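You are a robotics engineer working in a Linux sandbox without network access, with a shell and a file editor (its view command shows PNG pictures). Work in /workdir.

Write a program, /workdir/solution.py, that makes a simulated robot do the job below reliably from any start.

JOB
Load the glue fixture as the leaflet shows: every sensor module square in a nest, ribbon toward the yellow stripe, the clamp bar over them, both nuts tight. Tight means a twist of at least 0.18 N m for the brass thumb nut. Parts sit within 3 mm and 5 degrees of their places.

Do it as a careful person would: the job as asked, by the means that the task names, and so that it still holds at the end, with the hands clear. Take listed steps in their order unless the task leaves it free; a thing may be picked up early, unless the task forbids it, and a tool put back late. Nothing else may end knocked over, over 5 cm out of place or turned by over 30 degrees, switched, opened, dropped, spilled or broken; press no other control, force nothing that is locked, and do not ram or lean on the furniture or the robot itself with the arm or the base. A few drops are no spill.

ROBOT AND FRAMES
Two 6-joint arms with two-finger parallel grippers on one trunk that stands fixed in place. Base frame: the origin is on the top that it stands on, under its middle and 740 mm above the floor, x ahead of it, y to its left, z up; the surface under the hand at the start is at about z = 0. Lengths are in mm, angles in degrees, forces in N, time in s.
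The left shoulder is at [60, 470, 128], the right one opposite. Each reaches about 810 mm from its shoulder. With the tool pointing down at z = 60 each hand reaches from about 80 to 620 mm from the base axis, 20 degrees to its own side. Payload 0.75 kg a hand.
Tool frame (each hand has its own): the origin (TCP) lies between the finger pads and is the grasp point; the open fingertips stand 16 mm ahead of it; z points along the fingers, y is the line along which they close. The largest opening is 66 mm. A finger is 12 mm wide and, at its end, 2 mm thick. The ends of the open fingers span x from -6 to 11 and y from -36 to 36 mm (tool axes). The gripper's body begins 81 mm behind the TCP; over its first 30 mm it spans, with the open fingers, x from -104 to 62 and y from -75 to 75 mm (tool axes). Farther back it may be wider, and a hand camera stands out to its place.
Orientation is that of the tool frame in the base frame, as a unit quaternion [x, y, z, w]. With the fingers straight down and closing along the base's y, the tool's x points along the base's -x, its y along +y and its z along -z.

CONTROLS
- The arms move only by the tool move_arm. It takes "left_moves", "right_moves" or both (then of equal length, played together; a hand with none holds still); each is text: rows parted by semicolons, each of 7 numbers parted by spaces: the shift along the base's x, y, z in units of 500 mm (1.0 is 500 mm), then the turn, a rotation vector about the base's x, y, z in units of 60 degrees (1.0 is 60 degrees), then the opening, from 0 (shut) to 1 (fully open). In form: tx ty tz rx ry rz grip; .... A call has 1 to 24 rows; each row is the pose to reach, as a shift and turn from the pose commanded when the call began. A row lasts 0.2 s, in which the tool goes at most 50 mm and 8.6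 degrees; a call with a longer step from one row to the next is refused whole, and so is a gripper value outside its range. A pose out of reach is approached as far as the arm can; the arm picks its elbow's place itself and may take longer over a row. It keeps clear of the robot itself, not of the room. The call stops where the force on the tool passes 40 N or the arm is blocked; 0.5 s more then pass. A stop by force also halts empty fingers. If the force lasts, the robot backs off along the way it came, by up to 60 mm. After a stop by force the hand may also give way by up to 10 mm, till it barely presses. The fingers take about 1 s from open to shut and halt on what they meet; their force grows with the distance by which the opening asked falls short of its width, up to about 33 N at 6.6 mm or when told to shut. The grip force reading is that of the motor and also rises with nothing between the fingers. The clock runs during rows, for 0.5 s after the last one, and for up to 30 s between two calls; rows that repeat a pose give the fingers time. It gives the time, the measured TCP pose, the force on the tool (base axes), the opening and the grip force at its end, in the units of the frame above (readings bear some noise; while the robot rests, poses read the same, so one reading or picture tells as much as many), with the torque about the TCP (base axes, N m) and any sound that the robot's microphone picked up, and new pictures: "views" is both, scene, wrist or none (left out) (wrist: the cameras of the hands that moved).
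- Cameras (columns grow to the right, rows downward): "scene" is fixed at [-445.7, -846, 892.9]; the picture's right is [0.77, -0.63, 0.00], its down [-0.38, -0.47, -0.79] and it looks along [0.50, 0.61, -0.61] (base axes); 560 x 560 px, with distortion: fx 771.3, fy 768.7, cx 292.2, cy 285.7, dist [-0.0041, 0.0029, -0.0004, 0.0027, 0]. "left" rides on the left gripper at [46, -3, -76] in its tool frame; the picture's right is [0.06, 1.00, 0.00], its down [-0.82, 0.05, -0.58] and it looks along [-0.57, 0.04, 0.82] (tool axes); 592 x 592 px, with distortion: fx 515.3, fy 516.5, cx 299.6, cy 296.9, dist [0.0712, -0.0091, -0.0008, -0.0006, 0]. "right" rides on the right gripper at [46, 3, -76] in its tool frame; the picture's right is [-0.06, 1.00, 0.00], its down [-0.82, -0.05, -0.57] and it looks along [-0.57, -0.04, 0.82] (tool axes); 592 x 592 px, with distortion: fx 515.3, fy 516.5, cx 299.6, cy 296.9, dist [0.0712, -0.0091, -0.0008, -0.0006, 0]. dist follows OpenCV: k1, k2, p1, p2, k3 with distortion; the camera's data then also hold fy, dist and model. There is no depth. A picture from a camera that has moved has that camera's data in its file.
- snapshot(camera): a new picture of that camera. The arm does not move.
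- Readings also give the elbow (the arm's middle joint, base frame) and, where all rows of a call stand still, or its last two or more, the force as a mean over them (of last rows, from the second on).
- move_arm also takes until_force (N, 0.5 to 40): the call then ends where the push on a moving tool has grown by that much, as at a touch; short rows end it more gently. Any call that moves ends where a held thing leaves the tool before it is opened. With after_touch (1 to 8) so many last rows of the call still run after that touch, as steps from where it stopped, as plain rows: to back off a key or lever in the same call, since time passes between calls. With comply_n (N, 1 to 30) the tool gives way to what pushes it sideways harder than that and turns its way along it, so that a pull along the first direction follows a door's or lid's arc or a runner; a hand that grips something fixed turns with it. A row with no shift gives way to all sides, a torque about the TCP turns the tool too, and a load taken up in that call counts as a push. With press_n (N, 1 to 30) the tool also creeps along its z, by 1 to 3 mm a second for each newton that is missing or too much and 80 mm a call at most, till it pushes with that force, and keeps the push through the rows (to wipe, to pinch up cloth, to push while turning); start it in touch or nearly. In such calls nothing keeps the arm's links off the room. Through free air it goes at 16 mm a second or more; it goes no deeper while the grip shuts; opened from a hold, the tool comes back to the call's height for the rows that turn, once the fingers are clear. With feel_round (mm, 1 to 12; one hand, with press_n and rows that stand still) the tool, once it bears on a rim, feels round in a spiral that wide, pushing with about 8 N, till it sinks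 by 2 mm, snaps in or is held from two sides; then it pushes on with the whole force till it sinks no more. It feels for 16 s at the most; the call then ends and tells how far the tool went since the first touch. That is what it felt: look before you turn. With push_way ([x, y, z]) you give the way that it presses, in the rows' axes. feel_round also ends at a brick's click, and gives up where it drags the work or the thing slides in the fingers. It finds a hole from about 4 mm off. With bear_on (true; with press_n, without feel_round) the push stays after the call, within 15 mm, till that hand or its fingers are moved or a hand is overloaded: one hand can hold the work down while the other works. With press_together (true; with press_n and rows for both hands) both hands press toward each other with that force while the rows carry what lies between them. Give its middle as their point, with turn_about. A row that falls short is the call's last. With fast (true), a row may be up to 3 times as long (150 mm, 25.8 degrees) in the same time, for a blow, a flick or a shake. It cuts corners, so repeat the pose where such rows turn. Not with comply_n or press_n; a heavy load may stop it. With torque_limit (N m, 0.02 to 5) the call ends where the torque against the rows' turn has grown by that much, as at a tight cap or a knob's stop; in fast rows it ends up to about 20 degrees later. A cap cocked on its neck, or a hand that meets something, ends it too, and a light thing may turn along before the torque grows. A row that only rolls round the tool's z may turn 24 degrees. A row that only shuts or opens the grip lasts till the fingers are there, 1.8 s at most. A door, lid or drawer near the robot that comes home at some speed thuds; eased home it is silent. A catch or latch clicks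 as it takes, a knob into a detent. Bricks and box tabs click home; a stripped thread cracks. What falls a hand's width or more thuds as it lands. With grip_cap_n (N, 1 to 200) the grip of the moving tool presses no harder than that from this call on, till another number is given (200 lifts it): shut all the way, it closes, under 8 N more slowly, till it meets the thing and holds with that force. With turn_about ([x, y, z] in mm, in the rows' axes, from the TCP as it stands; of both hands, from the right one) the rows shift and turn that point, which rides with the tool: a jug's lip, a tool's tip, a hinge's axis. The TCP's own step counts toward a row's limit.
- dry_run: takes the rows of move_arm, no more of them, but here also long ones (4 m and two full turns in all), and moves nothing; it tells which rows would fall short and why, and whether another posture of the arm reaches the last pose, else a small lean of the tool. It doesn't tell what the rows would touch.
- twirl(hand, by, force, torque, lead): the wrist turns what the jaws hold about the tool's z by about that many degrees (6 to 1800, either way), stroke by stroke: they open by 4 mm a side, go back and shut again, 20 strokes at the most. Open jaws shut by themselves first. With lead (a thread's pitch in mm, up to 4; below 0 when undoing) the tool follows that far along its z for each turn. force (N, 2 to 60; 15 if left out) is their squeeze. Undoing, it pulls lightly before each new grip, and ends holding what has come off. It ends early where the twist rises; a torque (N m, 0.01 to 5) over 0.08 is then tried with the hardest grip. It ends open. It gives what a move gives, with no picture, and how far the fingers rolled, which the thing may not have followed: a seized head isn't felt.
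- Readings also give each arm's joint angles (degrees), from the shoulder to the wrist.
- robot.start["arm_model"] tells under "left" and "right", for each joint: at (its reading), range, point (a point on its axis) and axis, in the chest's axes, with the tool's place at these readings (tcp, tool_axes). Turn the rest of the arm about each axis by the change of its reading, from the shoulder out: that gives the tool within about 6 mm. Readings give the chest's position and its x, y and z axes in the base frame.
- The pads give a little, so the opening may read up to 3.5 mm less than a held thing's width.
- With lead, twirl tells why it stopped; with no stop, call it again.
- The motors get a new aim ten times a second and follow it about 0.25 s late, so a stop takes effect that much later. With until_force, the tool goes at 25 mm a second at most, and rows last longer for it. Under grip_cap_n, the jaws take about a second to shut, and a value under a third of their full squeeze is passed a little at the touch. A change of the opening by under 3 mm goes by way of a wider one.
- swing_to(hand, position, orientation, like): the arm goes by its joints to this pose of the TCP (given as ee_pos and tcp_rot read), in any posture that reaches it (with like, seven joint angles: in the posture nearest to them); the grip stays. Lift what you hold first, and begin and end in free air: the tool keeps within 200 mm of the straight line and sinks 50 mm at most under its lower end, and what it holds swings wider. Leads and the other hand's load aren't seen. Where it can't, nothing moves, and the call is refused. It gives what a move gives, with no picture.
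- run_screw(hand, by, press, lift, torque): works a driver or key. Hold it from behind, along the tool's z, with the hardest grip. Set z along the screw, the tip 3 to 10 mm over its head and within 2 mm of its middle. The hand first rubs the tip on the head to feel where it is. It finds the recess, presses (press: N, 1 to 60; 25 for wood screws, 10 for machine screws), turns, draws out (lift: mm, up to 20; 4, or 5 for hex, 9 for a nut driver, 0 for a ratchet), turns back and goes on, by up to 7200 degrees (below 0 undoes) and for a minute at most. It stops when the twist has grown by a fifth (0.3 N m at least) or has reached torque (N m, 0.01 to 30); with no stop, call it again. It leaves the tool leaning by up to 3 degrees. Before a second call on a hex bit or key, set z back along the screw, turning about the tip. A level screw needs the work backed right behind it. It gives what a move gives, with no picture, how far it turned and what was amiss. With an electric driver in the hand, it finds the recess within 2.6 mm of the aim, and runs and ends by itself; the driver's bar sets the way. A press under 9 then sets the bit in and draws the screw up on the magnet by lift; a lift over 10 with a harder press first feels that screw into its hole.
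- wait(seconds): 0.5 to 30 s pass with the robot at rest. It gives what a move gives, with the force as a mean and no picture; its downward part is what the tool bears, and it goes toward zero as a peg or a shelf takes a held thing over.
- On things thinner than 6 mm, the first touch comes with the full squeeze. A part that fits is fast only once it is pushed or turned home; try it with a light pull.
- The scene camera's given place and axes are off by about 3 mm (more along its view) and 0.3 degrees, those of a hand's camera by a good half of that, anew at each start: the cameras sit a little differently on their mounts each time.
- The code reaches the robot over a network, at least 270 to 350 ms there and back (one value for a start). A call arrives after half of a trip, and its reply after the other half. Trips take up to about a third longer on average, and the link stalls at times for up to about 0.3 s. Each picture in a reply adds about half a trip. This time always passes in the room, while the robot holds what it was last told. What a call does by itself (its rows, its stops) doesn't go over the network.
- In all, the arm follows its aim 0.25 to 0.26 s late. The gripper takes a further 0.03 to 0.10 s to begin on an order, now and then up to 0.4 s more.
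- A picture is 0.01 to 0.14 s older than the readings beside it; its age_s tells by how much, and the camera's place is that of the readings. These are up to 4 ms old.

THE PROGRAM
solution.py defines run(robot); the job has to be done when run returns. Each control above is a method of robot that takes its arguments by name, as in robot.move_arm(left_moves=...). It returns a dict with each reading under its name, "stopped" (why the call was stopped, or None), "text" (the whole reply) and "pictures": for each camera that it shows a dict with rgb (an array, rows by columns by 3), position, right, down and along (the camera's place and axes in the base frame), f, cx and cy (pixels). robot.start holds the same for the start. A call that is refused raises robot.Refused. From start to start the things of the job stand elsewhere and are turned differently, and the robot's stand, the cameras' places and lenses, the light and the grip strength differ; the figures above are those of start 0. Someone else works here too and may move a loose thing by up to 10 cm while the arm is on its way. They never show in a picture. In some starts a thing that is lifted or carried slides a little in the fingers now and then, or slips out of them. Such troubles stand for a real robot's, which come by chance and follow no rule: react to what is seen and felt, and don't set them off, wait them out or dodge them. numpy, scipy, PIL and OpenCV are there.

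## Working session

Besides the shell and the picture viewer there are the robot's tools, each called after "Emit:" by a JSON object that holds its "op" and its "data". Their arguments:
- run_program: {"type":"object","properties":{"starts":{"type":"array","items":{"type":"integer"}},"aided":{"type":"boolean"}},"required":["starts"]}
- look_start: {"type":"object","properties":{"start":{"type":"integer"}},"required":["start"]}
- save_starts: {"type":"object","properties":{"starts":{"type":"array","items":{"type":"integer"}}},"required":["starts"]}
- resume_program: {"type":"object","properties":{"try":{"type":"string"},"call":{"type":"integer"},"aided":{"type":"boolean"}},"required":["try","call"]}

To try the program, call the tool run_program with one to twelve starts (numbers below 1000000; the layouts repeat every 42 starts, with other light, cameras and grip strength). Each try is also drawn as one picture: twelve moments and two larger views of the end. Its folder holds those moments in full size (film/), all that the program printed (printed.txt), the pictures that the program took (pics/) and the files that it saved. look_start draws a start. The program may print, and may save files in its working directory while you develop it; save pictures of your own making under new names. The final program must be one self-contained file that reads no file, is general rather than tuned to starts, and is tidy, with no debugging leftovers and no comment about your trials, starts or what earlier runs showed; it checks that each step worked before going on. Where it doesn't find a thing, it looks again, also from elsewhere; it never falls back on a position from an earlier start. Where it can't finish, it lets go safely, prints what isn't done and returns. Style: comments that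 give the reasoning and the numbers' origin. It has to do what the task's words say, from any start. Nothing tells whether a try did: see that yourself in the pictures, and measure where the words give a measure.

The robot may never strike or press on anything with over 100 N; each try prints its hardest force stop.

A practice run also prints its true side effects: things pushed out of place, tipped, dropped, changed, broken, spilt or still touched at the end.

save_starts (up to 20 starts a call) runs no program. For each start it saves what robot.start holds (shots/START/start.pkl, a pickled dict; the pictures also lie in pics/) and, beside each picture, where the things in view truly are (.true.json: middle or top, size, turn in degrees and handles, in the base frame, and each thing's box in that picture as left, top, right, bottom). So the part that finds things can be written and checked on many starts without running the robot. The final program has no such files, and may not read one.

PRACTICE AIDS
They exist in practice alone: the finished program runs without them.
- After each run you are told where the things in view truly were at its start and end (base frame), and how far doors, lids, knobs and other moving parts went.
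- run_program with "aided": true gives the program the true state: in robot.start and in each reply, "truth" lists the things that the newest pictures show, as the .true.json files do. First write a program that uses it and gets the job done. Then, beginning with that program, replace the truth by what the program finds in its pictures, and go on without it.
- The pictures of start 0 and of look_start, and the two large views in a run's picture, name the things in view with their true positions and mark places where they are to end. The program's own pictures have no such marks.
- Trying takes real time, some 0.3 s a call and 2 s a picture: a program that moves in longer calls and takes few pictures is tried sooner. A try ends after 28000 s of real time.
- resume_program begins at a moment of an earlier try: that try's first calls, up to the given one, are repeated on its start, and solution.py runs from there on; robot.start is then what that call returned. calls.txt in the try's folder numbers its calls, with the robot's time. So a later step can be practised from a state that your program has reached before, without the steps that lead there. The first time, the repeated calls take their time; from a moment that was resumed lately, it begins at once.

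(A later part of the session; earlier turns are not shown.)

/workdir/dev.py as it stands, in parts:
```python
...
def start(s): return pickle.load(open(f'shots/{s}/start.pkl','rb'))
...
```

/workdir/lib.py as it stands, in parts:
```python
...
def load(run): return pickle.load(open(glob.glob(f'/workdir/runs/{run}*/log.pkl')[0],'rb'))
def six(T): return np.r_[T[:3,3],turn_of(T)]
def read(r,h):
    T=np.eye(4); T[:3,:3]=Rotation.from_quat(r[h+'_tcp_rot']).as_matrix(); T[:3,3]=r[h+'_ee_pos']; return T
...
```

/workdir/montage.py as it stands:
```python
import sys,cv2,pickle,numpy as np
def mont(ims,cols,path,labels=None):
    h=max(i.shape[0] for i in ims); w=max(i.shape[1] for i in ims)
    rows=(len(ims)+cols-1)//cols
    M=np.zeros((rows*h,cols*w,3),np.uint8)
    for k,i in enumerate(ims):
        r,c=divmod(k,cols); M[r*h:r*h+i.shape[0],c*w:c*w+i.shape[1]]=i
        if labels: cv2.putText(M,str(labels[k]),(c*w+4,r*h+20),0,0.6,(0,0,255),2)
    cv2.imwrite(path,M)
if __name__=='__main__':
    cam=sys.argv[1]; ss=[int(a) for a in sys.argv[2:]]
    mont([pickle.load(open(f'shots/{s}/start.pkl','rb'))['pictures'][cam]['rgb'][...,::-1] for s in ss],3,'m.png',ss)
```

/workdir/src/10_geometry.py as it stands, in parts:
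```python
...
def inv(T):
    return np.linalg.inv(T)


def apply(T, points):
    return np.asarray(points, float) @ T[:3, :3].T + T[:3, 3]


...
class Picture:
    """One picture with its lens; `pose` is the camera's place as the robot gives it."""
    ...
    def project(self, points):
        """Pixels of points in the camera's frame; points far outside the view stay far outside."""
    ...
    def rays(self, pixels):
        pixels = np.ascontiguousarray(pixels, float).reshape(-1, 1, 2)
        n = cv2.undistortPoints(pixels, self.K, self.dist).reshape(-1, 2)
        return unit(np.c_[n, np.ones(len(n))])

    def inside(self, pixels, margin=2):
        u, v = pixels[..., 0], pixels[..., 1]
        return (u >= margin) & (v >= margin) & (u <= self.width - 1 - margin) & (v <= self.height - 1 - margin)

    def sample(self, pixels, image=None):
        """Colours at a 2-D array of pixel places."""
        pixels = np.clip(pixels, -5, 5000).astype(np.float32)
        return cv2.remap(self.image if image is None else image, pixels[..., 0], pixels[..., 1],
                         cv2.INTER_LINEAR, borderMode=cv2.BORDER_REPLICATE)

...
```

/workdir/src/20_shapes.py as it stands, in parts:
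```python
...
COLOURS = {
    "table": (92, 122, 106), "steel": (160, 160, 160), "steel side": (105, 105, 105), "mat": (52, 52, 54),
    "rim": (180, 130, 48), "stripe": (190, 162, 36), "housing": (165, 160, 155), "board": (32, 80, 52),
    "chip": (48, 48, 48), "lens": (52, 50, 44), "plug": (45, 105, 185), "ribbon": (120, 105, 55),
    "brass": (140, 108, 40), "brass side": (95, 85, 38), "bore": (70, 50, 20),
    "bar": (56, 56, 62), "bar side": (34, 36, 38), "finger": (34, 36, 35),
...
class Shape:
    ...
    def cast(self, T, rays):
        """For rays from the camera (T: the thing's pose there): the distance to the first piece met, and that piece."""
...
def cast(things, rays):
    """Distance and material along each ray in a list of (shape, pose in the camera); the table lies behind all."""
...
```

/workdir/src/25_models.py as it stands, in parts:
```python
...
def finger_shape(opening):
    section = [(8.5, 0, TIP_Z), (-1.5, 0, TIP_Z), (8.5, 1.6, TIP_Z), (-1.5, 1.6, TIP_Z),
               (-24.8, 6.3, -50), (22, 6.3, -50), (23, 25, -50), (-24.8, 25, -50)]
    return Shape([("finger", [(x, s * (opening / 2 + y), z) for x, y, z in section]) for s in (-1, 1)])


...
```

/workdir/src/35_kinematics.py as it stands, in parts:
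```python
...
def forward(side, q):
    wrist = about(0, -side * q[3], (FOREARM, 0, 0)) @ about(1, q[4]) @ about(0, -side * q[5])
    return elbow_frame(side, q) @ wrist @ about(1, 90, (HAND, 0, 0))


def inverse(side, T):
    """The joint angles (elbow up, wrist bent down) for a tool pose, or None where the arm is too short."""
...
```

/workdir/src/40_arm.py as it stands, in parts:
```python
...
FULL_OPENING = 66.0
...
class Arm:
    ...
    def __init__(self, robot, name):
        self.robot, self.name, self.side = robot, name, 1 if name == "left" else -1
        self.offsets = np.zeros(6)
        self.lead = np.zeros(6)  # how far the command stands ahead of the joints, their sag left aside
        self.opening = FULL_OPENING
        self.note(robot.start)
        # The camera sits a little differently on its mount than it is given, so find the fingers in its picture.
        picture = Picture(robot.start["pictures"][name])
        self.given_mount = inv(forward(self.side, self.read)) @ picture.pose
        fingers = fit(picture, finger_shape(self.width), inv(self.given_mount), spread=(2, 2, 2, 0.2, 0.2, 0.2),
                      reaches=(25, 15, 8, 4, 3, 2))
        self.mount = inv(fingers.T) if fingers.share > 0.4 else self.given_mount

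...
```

Emit:
{"op": "run_program", "data": {"starts": [0,3,8,12,16,18,22,24,28,33,36,37], "aided": true}}

```text
start 0: the program ran to its end; ended at 81 s after 34 calls; force stops 0; side effects: none; picture: runs/009_start0/film.png
truly, at the start (base frame, mm): sensor module middle [411.0, 350.0, 14.0], turned 154.0 degrees; sensor module middle [387.0, 274.0, 14.0], turned 154.0 degrees; sensor module middle [372.0, 141.0, 14.0], turned 147.0 degrees; sensor module middle [262.0, 24.0, 33.0], turned -81.0 degrees; clamp bar middle [139.0, -277.0, 4.0], turned -52.0 degrees; brass thumb nut middle [399.0, -199.0, 8.0], turned -47.0 degrees; brass thumb nut middle [369.0, -101.0, 8.0], turned 11.0 degrees; blue carrier tray middle [260.0, 335.0, 4.0], turned -90.0 degrees; leaflet middle [580.0, 61.0, 133.0], turned -88.0 degrees
truly, at the end (base frame, mm): sensor module middle [411.0, 350.0, 14.0], turned 154.0 degrees; sensor module middle [387.0, 274.0, 14.0], turned 154.0 degrees; sensor module middle [372.0, 141.0, 14.0], turned 147.0 degrees; sensor module middle [262.0, 24.0, 33.0], turned -81.0 degrees; clamp bar middle [139.0, -277.0, 4.0], turned -52.0 degrees; brass thumb nut middle [399.0, -199.0, 8.0], turned -47.0 degrees; brass thumb nut middle [369.0, -101.0, 8.0], turned 11.0 degrees; blue carrier tray middle [260.0, 335.0, 4.0], turned -90.0 degrees

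start 3: the program ran to its end; ended at 78 s after 33 calls; force stops 0; side effects: none; picture: runs/009_start3/film.png
truly, at the start (base frame, mm): sensor module middle [70.0, 246.0, 14.0], turned -90.0 degrees; sensor module middle [304.0, 150.0, 14.0], turned 56.0 degrees; sensor module middle [326.0, 24.0, 14.0], turned 54.0 degrees; sensor module middle [210.0, 83.0, 32.0], turned -80.0 degrees; clamp bar middle [229.0, -323.0, 4.0], turned 108.0 degrees; brass thumb nut middle [372.0, -163.0, 8.0], turned 0.0 degrees; brass thumb nut middle [118.0, -96.0, 8.0], turned -93.0 degrees; leaflet middle [495.0, 200.0, 133.0], turned -97.0 degrees; blue carrier tray middle [210.0, 385.0, 4.0], turned -90.0 degrees
truly, at the end (base frame, mm): sensor module middle [70.0, 246.0, 14.0], turned -90.0 degrees; sensor module middle [304.0, 150.0, 14.0], turned 56.0 degrees; sensor module middle [326.0, 24.0, 14.0], turned 54.0 degrees; sensor module middle [210.0, 83.0, 32.0], turned -80.0 degrees; clamp bar middle [229.0, -323.0, 4.0], turned 108.0 degrees; brass thumb nut middle [372.0, -163.0, 8.0], turned 0.0 degrees; brass thumb nut middle [118.0, -96.0, 8.0], turned -93.0 degrees; blue carrier tray middle [210.0, 385.0, 4.0], turned -90.0 degrees; leaflet middle [495.0, 200.0, 133.0], turned -97.0 degrees

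start 8: the program ran to its end; ended at 79 s after 33 calls; force stops 0; side effects: none; picture: runs/009_start8/film.png
truly, at the start (base frame, mm): sensor module middle [279.0, 2.0, 14.0], turned 158.0 degrees; sensor module middle [54.0, 243.0, 14.0], turned 65.0 degrees; sensor module middle [367.0, 269.0, 14.0], turned 89.0 degrees; sensor module middle [211.0, 82.0, 32.0], turned -85.0 degrees; clamp bar middle [278.0, -261.0, 4.0], turned -89.0 degrees; brass thumb nut middle [44.0, 89.0, 8.0], turned 133.0 degrees; brass thumb nut middle [166.0, -254.0, 8.0], turned -39.0 degrees; leaflet middle [496.0, -37.0, 133.0], turned -109.0 degrees; blue carrier tray middle [210.0, 385.0, 4.0], turned -90.0 degrees
truly, at the end (base frame, mm): sensor module middle [279.0, 2.0, 14.0], turned 158.0 degrees; sensor module middle [54.0, 243.0, 14.0], turned 65.0 degrees; sensor module middle [367.0, 269.0, 14.0], turned 89.0 degrees; sensor module middle [211.0, 82.0, 32.0], turned -85.0 degrees; clamp bar middle [278.0, -261.0, 4.0], turned -89.0 degrees; brass thumb nut middle [44.0, 89.0, 8.0], turned 133.0 degrees; brass thumb nut middle [166.0, -254.0, 8.0], turned -39.0 degrees; blue carrier tray middle [210.0, 385.0, 4.0], turned -90.0 degrees

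start 12: the program ran to its end; ended at 78 s after 32 calls; force stops 0; side effects: none; picture: runs/009_start12/film.png
truly, at the start (base frame, mm): sensor module middle [89.0, 199.0, 14.0], turned 179.0 degrees; sensor module middle [283.0, 585.0, 14.0], turned -20.0 degrees; sensor module middle [155.0, 174.0, 14.0], turned 66.0 degrees; sensor module middle [262.0, 124.0, 33.0], turned -81.0 degrees; clamp bar middle [409.0, -113.0, 4.0], turned -80.0 degrees; brass thumb nut middle [163.0, -186.0, 8.0], turned -161.0 degrees; brass thumb nut middle [200.0, -77.0, 8.0], turned -8.0 degrees; blue carrier tray middle [260.0, 435.0, 4.0], turned -90.0 degrees; leaflet middle [576.0, 165.0, 133.0], turned -89.0 degrees
truly, at the end (base frame, mm): sensor module middle [89.0, 199.0, 14.0], turned 179.0 degrees; sensor module middle [283.0, 585.0, 14.0], turned -20.0 degrees; sensor module middle [155.0, 174.0, 14.0], turned 66.0 degrees; sensor module middle [262.0, 124.0, 33.0], turned -81.0 degrees; clamp bar middle [409.0, -113.0, 4.0], turned -80.0 degrees; brass thumb nut middle [163.0, -186.0, 8.0], turned -161.0 degrees; brass thumb nut middle [200.0, -77.0, 8.0], turned -8.0 degrees; blue carrier tray middle [260.0, 435.0, 4.0], turned -90.0 degrees; leaflet middle [576.0, 165.0, 133.0], turned -89.0 degrees

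start 16: the program ran to its end; ended at 83 s after 33 calls; force stops 0; side effects: none; picture: runs/009_start16/film.png
truly, at the start (base frame, mm): sensor module middle [301.0, 80.0, 14.0], turned -2.0 degrees; sensor module middle [69.0, 160.0, 14.0], turned 166.0 degrees; sensor module middle [118.0, -36.0, 14.0], turned -180.0 degrees; sensor module middle [212.0, -142.0, 33.0], turned -80.0 degrees; clamp bar middle [355.0, -443.0, 4.0], turned -127.0 degrees; brass thumb nut middle [131.0, -288.0, 8.0], turned 84.0 degrees; brass thumb nut middle [295.0, -269.0, 8.0], turned 173.0 degrees; blue carrier tray middle [210.0, 185.0, 4.0], turned -90.0 degrees
truly, at the end (base frame, mm): sensor module middle [301.0, 80.0, 14.0], turned -2.0 degrees; sensor module middle [69.0, 160.0, 14.0], turned 166.0 degrees; sensor module middle [118.0, -36.0, 14.0], turned -180.0 degrees; sensor module middle [212.0, -142.0, 33.0], turned -80.0 degrees; clamp bar middle [355.0, -443.0, 4.0], turned -127.0 degrees; brass thumb nut middle [131.0, -288.0, 8.0], turned 84.0 degrees; brass thumb nut middle [295.0, -269.0, 8.0], turned 173.0 degrees; blue carrier tray middle [210.0, 185.0, 4.0], turned -90.0 degrees

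start 18: the program ran to its end; ended at 79 s after 33 calls; force stops 0; side effects: none; picture: runs/009_start18/film.png
truly, at the start (base frame, mm): sensor module middle [367.0, 124.0, 14.0], turned 32.0 degrees; sensor module middle [394.0, -28.0, 14.0], turned 48.0 degrees; sensor module middle [134.0, -119.0, 14.0], turned 178.0 degrees; sensor module middle [262.0, -176.0, 33.0], turned -81.0 degrees; clamp bar middle [350.0, -560.0, 4.0], turned -88.0 degrees; brass thumb nut middle [329.0, -59.0, 8.0], turned 69.0 degrees; brass thumb nut middle [277.0, -324.0, 8.0], turned 99.0 degrees; leaflet middle [551.0, -251.0, 133.0], turned -90.0 degrees
truly, at the end (base frame, mm): sensor module middle [367.0, 124.0, 14.0], turned 32.0 degrees; sensor module middle [394.0, -28.0, 14.0], turned 48.0 degrees; sensor module middle [134.0, -119.0, 14.0], turned 178.0 degrees; sensor module middle [262.0, -176.0, 33.0], turned -81.0 degrees; clamp bar middle [350.0, -560.0, 4.0], turned -88.0 degrees; brass thumb nut middle [329.0, -59.0, 8.0], turned 69.0 degrees; brass thumb nut middle [277.0, -324.0, 8.0], turned 99.0 degrees; leaflet middle [551.0, -251.0, 133.0], turned -90.0 degrees

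start 22: the program ran to its end; ended at 81 s after 34 calls; force stops 0; side effects: none; picture: runs/009_start22/film.png
truly, at the start (base frame, mm): sensor module middle [-3.0, 345.0, 14.0], turned -110.0 degrees; sensor module middle [73.0, 51.0, 14.0], turned -123.0 degrees; sensor module middle [304.0, 53.0, 14.0], turned 43.0 degrees; sensor module middle [210.0, -15.0, 33.0], turned -86.0 degrees; clamp bar middle [139.0, -212.0, 4.0], turned 24.0 degrees; brass thumb nut middle [329.0, -16.0, 8.0], turned 126.0 degrees; brass thumb nut middle [363.0, -312.0, 8.0], turned -108.0 degrees; leaflet middle [523.0, 52.0, 133.0], turned -100.0 degrees; blue carrier tray middle [210.0, 285.0, 4.0], turned -90.0 degrees
truly, at the end (base frame, mm): sensor module middle [-3.0, 345.0, 14.0], turned -110.0 degrees; sensor module middle [73.0, 51.0, 14.0], turned -123.0 degrees; sensor module middle [304.0, 53.0, 14.0], turned 43.0 degrees; sensor module middle [210.0, -15.0, 33.0], turned -86.0 degrees; clamp bar middle [139.0, -212.0, 4.0], turned 24.0 degrees; brass thumb nut middle [329.0, -16.0, 8.0], turned 126.0 degrees; brass thumb nut middle [363.0, -312.0, 8.0], turned -108.0 degrees; blue carrier tray middle [210.0, 285.0, 4.0], turned -90.0 degrees

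start 24: the program ran to its end; ended at 83 s after 34 calls; force stops 0; side effects: none; picture: runs/009_start24/film.png
truly, at the start (base frame, mm): sensor module middle [313.0, 281.0, 14.0], turned 123.0 degrees; sensor module middle [127.0, 358.0, 14.0], turned -34.0 degrees; sensor module middle [257.0, 102.0, 14.0], turned 95.0 degrees; sensor module middle [162.0, -76.0, 33.0], turned -81.0 degrees; clamp bar middle [201.0, -351.0, 4.0], turned -100.0 degrees; brass thumb nut middle [-26.0, -299.0, 8.0], turned 88.0 degrees; brass thumb nut middle [264.0, -86.0, 8.0], turned 115.0 degrees; leaflet middle [444.0, 4.0, 133.0], turned -88.0 degrees; blue carrier tray middle [160.0, 235.0, 4.0], turned -90.0 degrees
truly, at the end (base frame, mm): sensor module middle [313.0, 281.0, 14.0], turned 123.0 degrees; sensor module middle [127.0, 358.0, 14.0], turned -34.0 degrees; sensor module middle [257.0, 102.0, 14.0], turned 95.0 degrees; sensor module middle [162.0, -76.0, 33.0], turned -81.0 degrees; clamp bar middle [201.0, -351.0, 4.0], turned -100.0 degrees; brass thumb nut middle [-26.0, -299.0, 8.0], turned 88.0 degrees; brass thumb nut middle [264.0, -86.0, 8.0], turned 115.0 degrees; blue carrier tray middle [160.0, 235.0, 4.0], turned -90.0 degrees

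start 28: the program ran to its end; ended at 81 s after 34 calls; force stops 0; side effects: none; picture: runs/009_start28/film.png
truly, at the start (base frame, mm): sensor module middle [200.0, 124.0, 14.0], turned -42.0 degrees; sensor module middle [263.0, 316.0, 14.0], turned -37.0 degrees; sensor module middle [196.0, 190.0, 14.0], turned 133.0 degrees; sensor module middle [112.0, -26.0, 33.0], turned -81.0 degrees; clamp bar middle [215.0, -182.0, 4.0], turned 90.0 degrees; brass thumb nut middle [207.0, 3.0, 8.0], turned -66.0 degrees; brass thumb nut middle [25.0, -276.0, 8.0], turned 19.0 degrees; leaflet middle [402.0, 44.0, 133.0], turned -100.0 degrees; blue carrier tray middle [110.0, 285.0, 4.0], turned -90.0 degrees
truly, at the end (base frame, mm): sensor module middle [200.0, 124.0, 14.0], turned -42.0 degrees; sensor module middle [263.0, 316.0, 14.0], turned -37.0 degrees; sensor module middle [196.0, 190.0, 14.0], turned 133.0 degrees; sensor module middle [112.0, -26.0, 33.0], turned -81.0 degrees; clamp bar middle [215.0, -182.0, 4.0], turned 90.0 degrees; brass thumb nut middle [207.0, 3.0, 8.0], turned -66.0 degrees; brass thumb nut middle [25.0, -276.0, 8.0], turned 19.0 degrees; blue carrier tray middle [110.0, 285.0, 4.0], turned -90.0 degrees

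start 33: the program ran to its end; ended at 81 s after 33 calls; force stops 0; side effects: none; picture: runs/009_start33/film.png
truly, at the start (base frame, mm): sensor module middle [108.0, 96.0, 14.0], turned -160.0 degrees; sensor module middle [319.0, -65.0, 14.0], turned 79.0 degrees; sensor module middle [198.0, 126.0, 14.0], turned 79.0 degrees; sensor module middle [212.0, -126.0, 33.0], turned -81.0 degrees; clamp bar middle [424.0, -409.0, 4.0], turned -174.0 degrees; brass thumb nut middle [114.0, -182.0, 8.0], turned 62.0 degrees; brass thumb nut middle [336.0, -145.0, 8.0], turned -121.0 degrees; leaflet middle [505.0, -56.0, 133.0], turned -94.0 degrees; blue carrier tray middle [277.0, 193.0, 4.0], turned -104.0 degrees
truly, at the end (base frame, mm): sensor module middle [108.0, 96.0, 14.0], turned -160.0 degrees; sensor module middle [319.0, -65.0, 14.0], turned 79.0 degrees; sensor module middle [198.0, 126.0, 14.0], turned 79.0 degrees; sensor module middle [212.0, -126.0, 33.0], turned -81.0 degrees; clamp bar middle [424.0, -409.0, 4.0], turned -174.0 degrees; brass thumb nut middle [114.0, -182.0, 8.0], turned 62.0 degrees; brass thumb nut middle [336.0, -145.0, 8.0], turned -121.0 degrees; blue carrier tray middle [277.0, 193.0, 4.0], turned -104.0 degrees

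start 36: the program ran to its end; ended at 80 s after 33 calls; force stops 0; side effects: none; picture: runs/009_start36/film.png
truly, at the start (base frame, mm): sensor module middle [150.0, 581.0, 14.0], turned 92.0 degrees; sensor module middle [351.0, 425.0, 14.0], turned -13.0 degrees; sensor module middle [348.0, 230.0, 14.0], turned -72.0 degrees; sensor module middle [262.0, 124.0, 33.0], turned -81.0 degrees; clamp bar middle [98.0, -82.0, 4.0], turned 92.0 degrees; brass thumb nut middle [334.0, -213.0, 8.0], turned -132.0 degrees; brass thumb nut middle [258.0, -182.0, 8.0], turned -172.0 degrees; blue carrier tray middle [260.0, 435.0, 4.0], turned -90.0 degrees
truly, at the end (base frame, mm): sensor module middle [150.0, 581.0, 14.0], turned 92.0 degrees; sensor module middle [348.0, 230.0, 14.0], turned -72.0 degrees; sensor module middle [262.0, 124.0, 33.0], turned -81.0 degrees; clamp bar middle [98.0, -82.0, 4.0], turned 92.0 degrees; brass thumb nut middle [334.0, -213.0, 8.0], turned -132.0 degrees; brass thumb nut middle [258.0, -182.0, 8.0], turned -172.0 degrees; blue carrier tray middle [260.0, 435.0, 4.0], turned -90.0 degrees

start 37: the program ran to its end; ended at 79 s after 34 calls; force stops 0; side effects: none; picture: runs/009_start37/film.png
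truly, at the start (base frame, mm): sensor module middle [69.0, 299.0, 14.0], turned 39.0 degrees; sensor module middle [385.0, 236.0, 14.0], turned 62.0 degrees; sensor module middle [152.0, 45.0, 14.0], turned -126.0 degrees; sensor module middle [262.0, -76.0, 33.0], turned -81.0 degrees; clamp bar middle [370.0, -262.0, 4.0], turned 88.0 degrees; brass thumb nut middle [244.0, -376.0, 8.0], turned 86.0 degrees; brass thumb nut middle [200.0, -211.0, 8.0], turned 155.0 degrees; leaflet middle [536.0, -17.0, 133.0], turned -91.0 degrees; blue carrier tray middle [145.0, 144.0, 4.0], turned -122.0 degrees
truly, at the end (base frame, mm): sensor module middle [69.0, 299.0, 14.0], turned 39.0 degrees; sensor module middle [152.0, 45.0, 14.0], turned -126.0 degrees; sensor module middle [262.0, -76.0, 33.0], turned -81.0 degrees; clamp bar middle [370.0, -262.0, 4.0], turned 88.0 degrees; brass thumb nut middle [244.0, -376.0, 8.0], turned 86.0 degrees; brass thumb nut middle [200.0, -211.0, 8.0], turned 155.0 degrees
```

```bash
cd /workdir && rm -f fixcal.pkl && sed -i 's/\[1-3\]\*/[1-8]*/' lib.py && cat > t8.py <<'E'
from lib import *
ims=[]
for s in (24,36):
    D=pickle.load(open(f'runs/009_start{s}/log.pkl','rb'))
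    for v in D['views']: ims.append(cv2.resize(v['pic']['rgb'][...,::-1],(300,300),interpolation=cv2.INTER_AREA))
print({k:x for k,x in v['pic'].items() if k!='rgb'}, six(inv(forward(-1,v['read'])@v['given'])@Picture(v['pic']).pose))
mont(ims,6,'m.png')
E
python t8.py
```

```text
{'position': array([189.9, -50.7, 340.3]), 'right': array([-0.93,  0.36, -0.02]), 'down': array([0.29, 0.78, 0.55]), 'along': array([ 0.21,  0.51, -0.84]), 'f': 515.3, 'cx': 299.6, 'cy': 296.9, 'fy': 516.5, 'dist': array([ 0.07, -0.01, -0.  , -0.  ,  0.  ]), 'model': 'radial', 'age_s': 0.016} [-0.25 -0.23 -0.77  0.47 -0.19  0.09]
```

View /workdir/m.png

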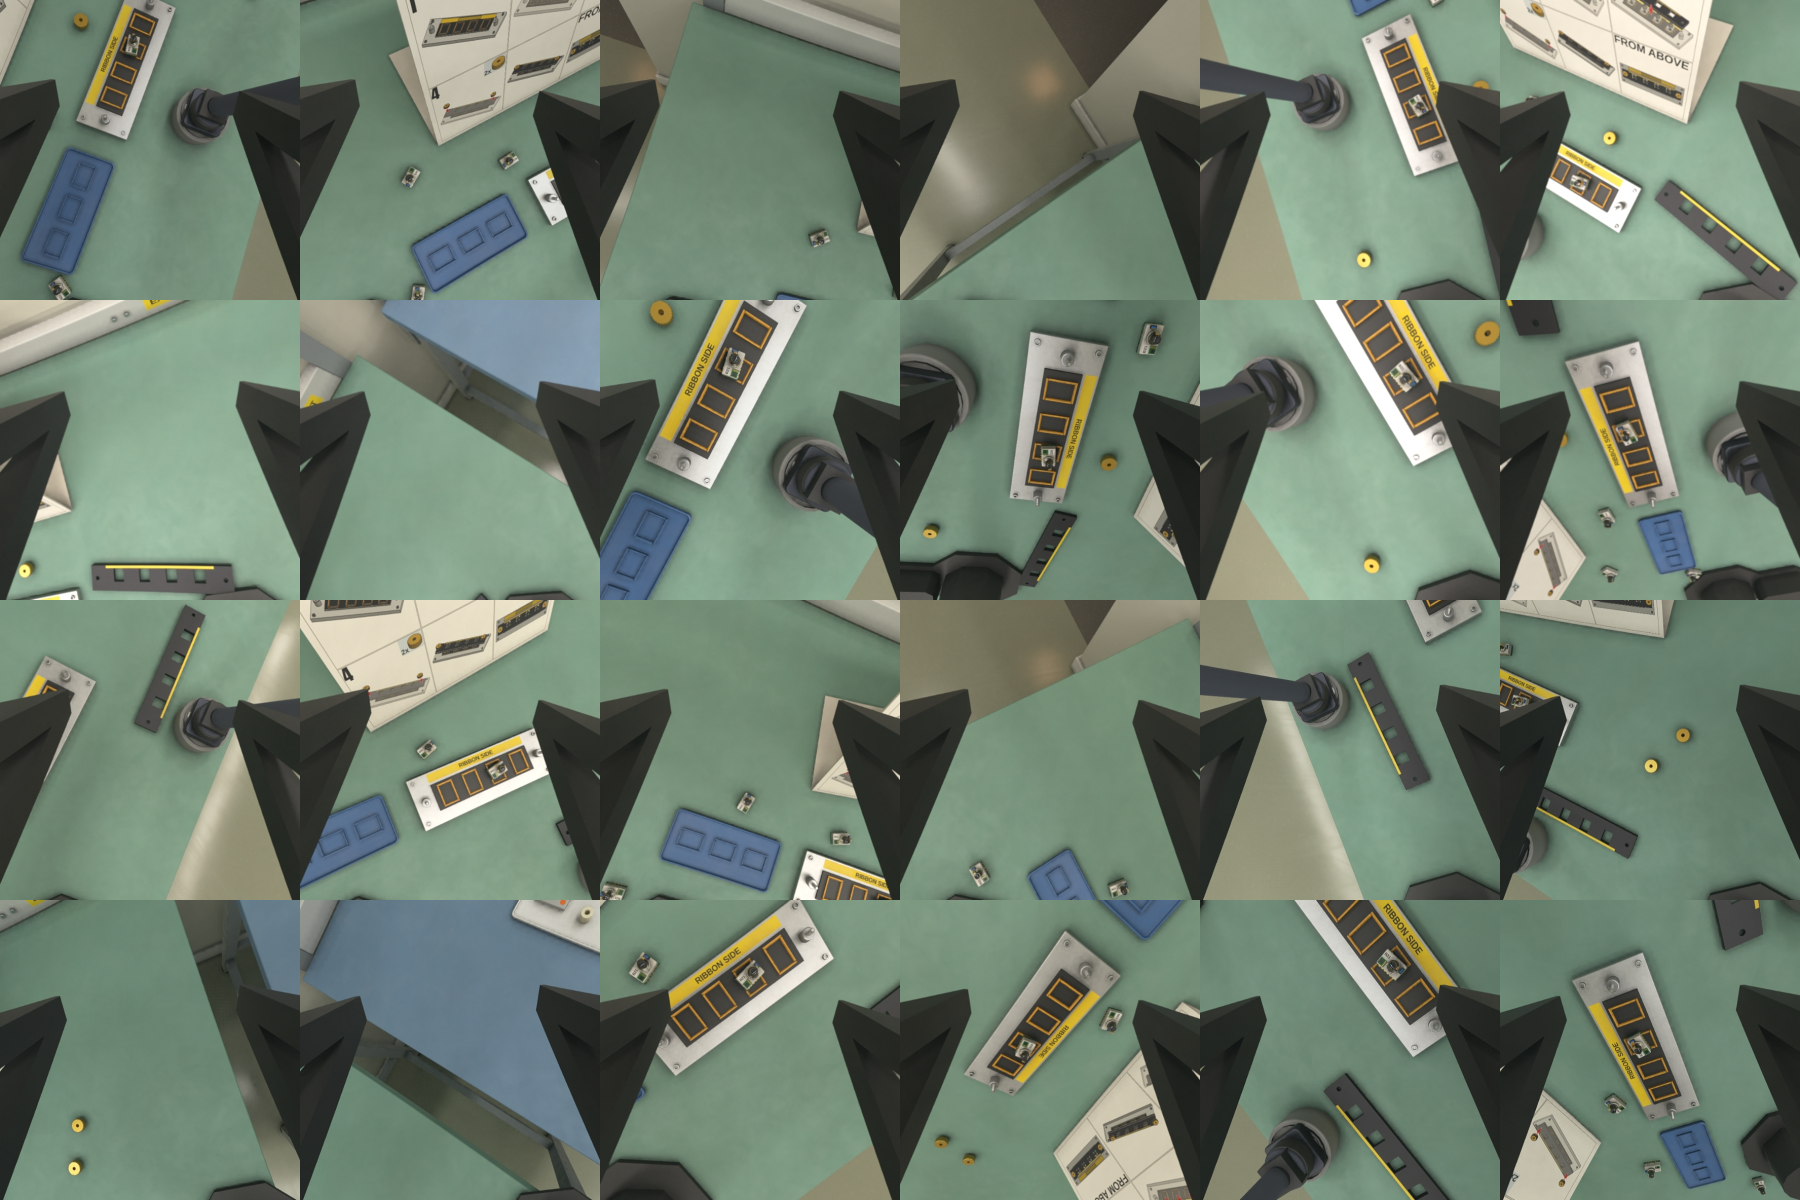

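```bash
cd /workdir && cat > src/45_views.py <<'E'


# ---------------------------------------------------------------- finding things by their colours
LIGHT, DARK, YELLOW, BLUE, GREEN = range(5)
KIND_OF = {"steel": LIGHT, "housing": LIGHT, "paper": LIGHT, "mat": DARK, "bar": DARK, "lens": DARK,
           "rim": YELLOW, "stripe": YELLOW, "brass": YELLOW, "tray": BLUE}


def ramp(x, zero, one):
    return np.clip((x - zero) / (one - zero), 0, 1)


class View(Picture):
    """A hand camera's picture. Its place follows the arm's offsets, also those found after it was taken."""

    def __init__(self, arm, data):
        super().__init__(data)
        self.arm, self.read = arm, inverse(arm.side, self.pose @ inv(arm.given_mount))
        self.fingers = (finger_shape(arm.width), inv(arm.mount))
        # The green bench top is the white balance: it tells this camera's colour cast and the light's strength.
        r, g, b = np.moveaxis(np.log(self.image + 4), 2, 0)
        bench = (np.abs(2 * g - r - b - 0.5) < 0.25) & (g > r + 0.08) & (g > np.log(60))
        if bench.mean() > 0.08:
            arm.bench = np.median(self.image[bench], axis=0)
        r, g, b = np.moveaxis(np.log(self.image * (COLOURS["table"] / arm.bench) + 4), 2, 0)
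        level = np.exp((r + g + b) / 3) / np.mean(COLOURS["table"])
        yellow, blue = ramp(r - b, 0.15, 0.35) * ramp(level, 0.35, 0.5), ramp(b - r, 0.4, 0.6)
        dark = ramp(level, 0.85, 0.65) * np.maximum(ramp(g - r, 0.2, 0.12), ramp(level, 0.55, 0.4))
        green = ramp(g - r, 0.1, 0.18) * (1 - blue) * (1 - dark)
        light = ramp(level, 0.75, 0.95) * (1 - np.maximum(np.maximum(yellow, blue), green))
        self.kinds = np.dstack([light, dark * (1 - yellow) * (1 - blue), yellow, blue, green]).astype(np.float32)
        grid = np.stack(np.meshgrid(np.arange(2, self.width, 4), np.arange(2, self.height, 4)), -1)
        covered = np.isfinite(cast([self.fingers], self.rays(grid))[0]).reshape(grid.shape[:2])
        covered = cv2.dilate(covered.astype(np.uint8), np.ones((3, 3)))
        self.clear = 1 - cv2.resize(covered, (self.width, self.height)).astype(np.float32)

    def camera_at(self, offsets):
        return forward(self.arm.side, self.read + offsets) @ self.arm.mount

    @property
    def camera(self):
        return self.camera_at(self.arm.offsets)

    def pixels(self, points):
        return self.project(apply(inv(self.camera), points))

    def shows(self, points):
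        """Which of these points are inside the picture and not behind a finger."""
        pixels = self.pixels(points)
        return self.inside(pixels) & (self.sample(pixels[None], self.clear)[0] > 0.5)

    def from_above(self, corner, size, cell, z):
        """The kinds of colour and the visible part of a level patch at height z, as maps indexed [x, y]."""
        x, y = np.meshgrid(*(corner[k] + cell * np.arange(size[k]) for k in (0, 1)), indexing="ij")
        pixels = self.pixels(np.dstack([x, y, np.full_like(x, z)]))
        seen = self.sample(pixels, self.clear) * self.inside(pixels).astype(np.float32)
        return np.dstack([self.sample(pixels, self.kinds[..., k].copy()) * seen for k in range(5)]), seen
E
python - <<'E'
p='/workdir/src/40_arm.py'; s=open(p).read()
s=s.replace('''        self.opening = FULL_OPENING
''','''        self.opening = FULL_OPENING
        self.bench = np.array(COLOURS["table"], float)
''')
open(p,'w').write(s)
E
cat >> lib.py <<'E'
class FakeArm:
    def __init__(s,v):
        s.name=v['hand']; s.side=1 if s.name=='left' else -1; s.mount=v['mount']; s.given_mount=v['given']; s.offsets=np.zeros(6); s.width=v['width']; s.bench=np.array(COLOURS['table'],float)
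def views_of(path):
    D=pickle.load(open(path,'rb')); arms={}; V=[]
    for v in D['views']:
        a=arms.setdefault(v['hand'],FakeArm(v)); a.width=v['width']; V.append(View(a,v['pic']))
    return D,arms,V
PAL=np.array([(255,255,255),(128,0,128),(0,220,255),(255,80,0),(0,110,0)],np.float32)
def kinds_img(k): return np.clip(k@PAL,0,255).astype(np.uint8)
E
cat > t8.py <<'E'
from lib import *
ims=[]
for s in (0,3,8,12,16,18,22,24,28,33,36,37):
    t=time.time(); D,arms,V=views_of(f'runs/009_start{s}/log.pkl'); print(s,time.time()-t,[a.bench for a in arms.values()])
    for v in (V[1],V[5]): ims.append(cv2.resize(kinds_img(v.kinds*v.clear[...,None]),(300,300),interpolation=cv2.INTER_AREA))
mont(ims,6,'m.png')
E
python t8.py
```

```text
0 0.9635467529296875 [array([104.52, 130.31, 116.73], dtype=float32), array([106.74, 138.54, 126.84], dtype=float32)]
3 0.9054660797119141 [array([116.51, 143.59, 119.96], dtype=float32), array([130.96, 164.83, 139.36], dtype=float32)]
8 0.7850937843322754 [array([118.08, 135.49, 110.4 ], dtype=float32), array([ 96.73, 111.2 ,  91.91], dtype=float32)]
12 0.7179789543151855 [array([131.83, 173.25, 146.47], dtype=float32), array([ 92., 122., 106.])]
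16 0.7766571044921875 [array([ 79.98, 101.67,  82.57], dtype=float32), array([ 95.37, 119.63,  96.57], dtype=float32)]
18 0.7702665328979492 [array([127.77, 163.88, 147.84], dtype=float32), array([108.02, 135.83, 120.28], dtype=float32)]
22 0.763150691986084 [array([104.55, 132.02, 114.74], dtype=float32), array([105.46, 133.07, 115.06], dtype=float32)]
24 0.7702784538269043 [array([105.1 , 130.78, 111.55], dtype=float32), array([128.28, 155.55, 133.79], dtype=float32)]
28 0.7742676734924316 [array([131.5 , 153.35, 121.5 ], dtype=float32), array([120.49, 153.26, 126.33], dtype=float32)]
33 0.7693321704864502 [array([104.29, 129.59, 115.67], dtype=float32), array([111.51, 141.7 , 126.09], dtype=float32)]
36 0.7817046642303467 [array([114.94, 141.8 , 119.03], dtype=float32), array([104.17, 131.33, 112.42], dtype=float32)]
37 0.7811169624328613 [array([107.92, 139.47, 129.91], dtype=float32), array([ 89.22, 118.65, 109.89], dtype=float32)]
```

View /workdir/m.png

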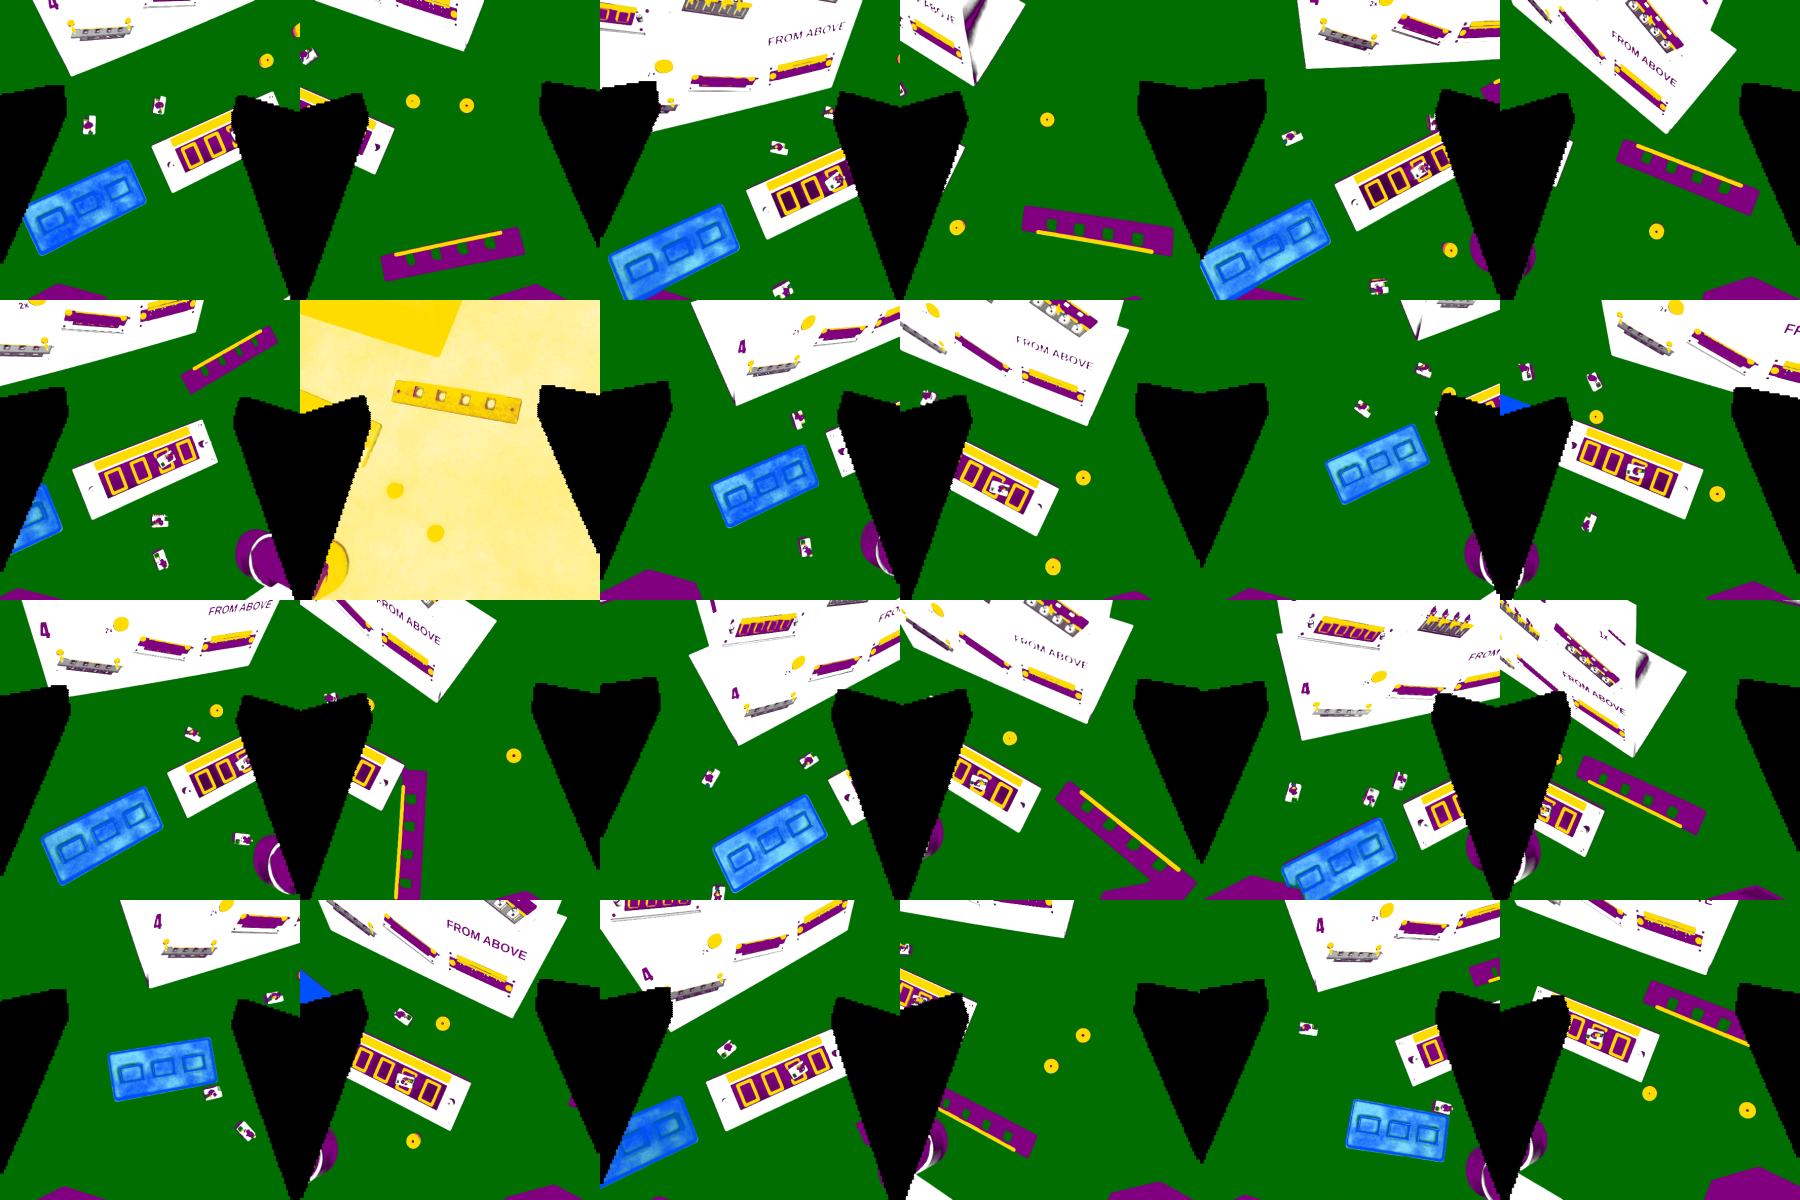

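```bash
cd /workdir && cat > t8.py <<'E'
from lib import *
out=[]
for s in range(42):
    S=start(s)
    for h in ('left','right'):
        p=Picture(S['pictures'][h]); L=np.log(p.image+4)
        fin=np.r_[L[400:560,10:50].reshape(-1,3),L[400:560,560:585].reshape(-1,3)]; f=np.median(fin,0)
        r,g,b=np.moveaxis(L,2,0); m=(2*g-r-b>0.22)&(g>np.log(60))&(g>r-0.12)
        t=np.median(L[m],0)
        out.append([s,m.mean(),t[1]-t[0],t[1]-t[2],2*t[1]-t[0]-t[2],np.exp(t[1]),f[1]-f[0],f[1]-f[2],np.exp(f[1]),t[1]-t[0]-f[1]+f[0],t[1]-t[2]-f[1]+f[2]])
out=np.array(out); print(np.percentile(out,[0,5,50,95,100],axis=0)); print(out[np.argsort(out[:,4])[:4]]);print(out[np.argsort(out[:,2])[:4]])
E
python t8.py
```

```text
[[  0.     0.02   0.06   0.08   0.32 106.15  -0.16   0.02  34.77   0.06  -0.48]
 [  2.     0.23   0.14   0.09   0.33 112.4   -0.06   0.04  40.53   0.14  -0.06]
 [ 20.5    0.47   0.22   0.15   0.36 135.09   0.04   0.1   49.57   0.18   0.04]
 [ 39.     0.62   0.27   0.2    0.41 166.65   0.11   0.24 119.74   0.26   0.06]
 [ 41.     0.7    0.3    0.29   0.44 216.19   0.15   0.65 152.13   0.3    0.08]]
[[ 14.     0.52   0.18   0.14   0.32 132.46   0.01   0.08  44.84   0.17   0.07]
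 [ 33.     0.28   0.2    0.12   0.32 115.57   0.04   0.08  41.69   0.17   0.04]
 [ 37.     0.41   0.24   0.08   0.32 121.64  -0.05   0.03  52.24   0.29   0.04]
 [  8.     0.35   0.14   0.18   0.32 114.87  -0.04   0.14  38.14   0.18   0.04]]
[[ 12.     0.48   0.06   0.29   0.35 162.05  -0.16   0.25  53.61   0.22   0.04]
 [ 28.     0.02   0.13   0.23   0.36 121.9   -0.05   0.18  47.18   0.19   0.05]
 [  8.     0.39   0.14   0.2    0.34 126.47  -0.1    0.2   85.97   0.24   0.  ]
 [ 29.     0.39   0.14   0.19   0.33 148.29  -0.02   0.13  59.48   0.16   0.06]]
```

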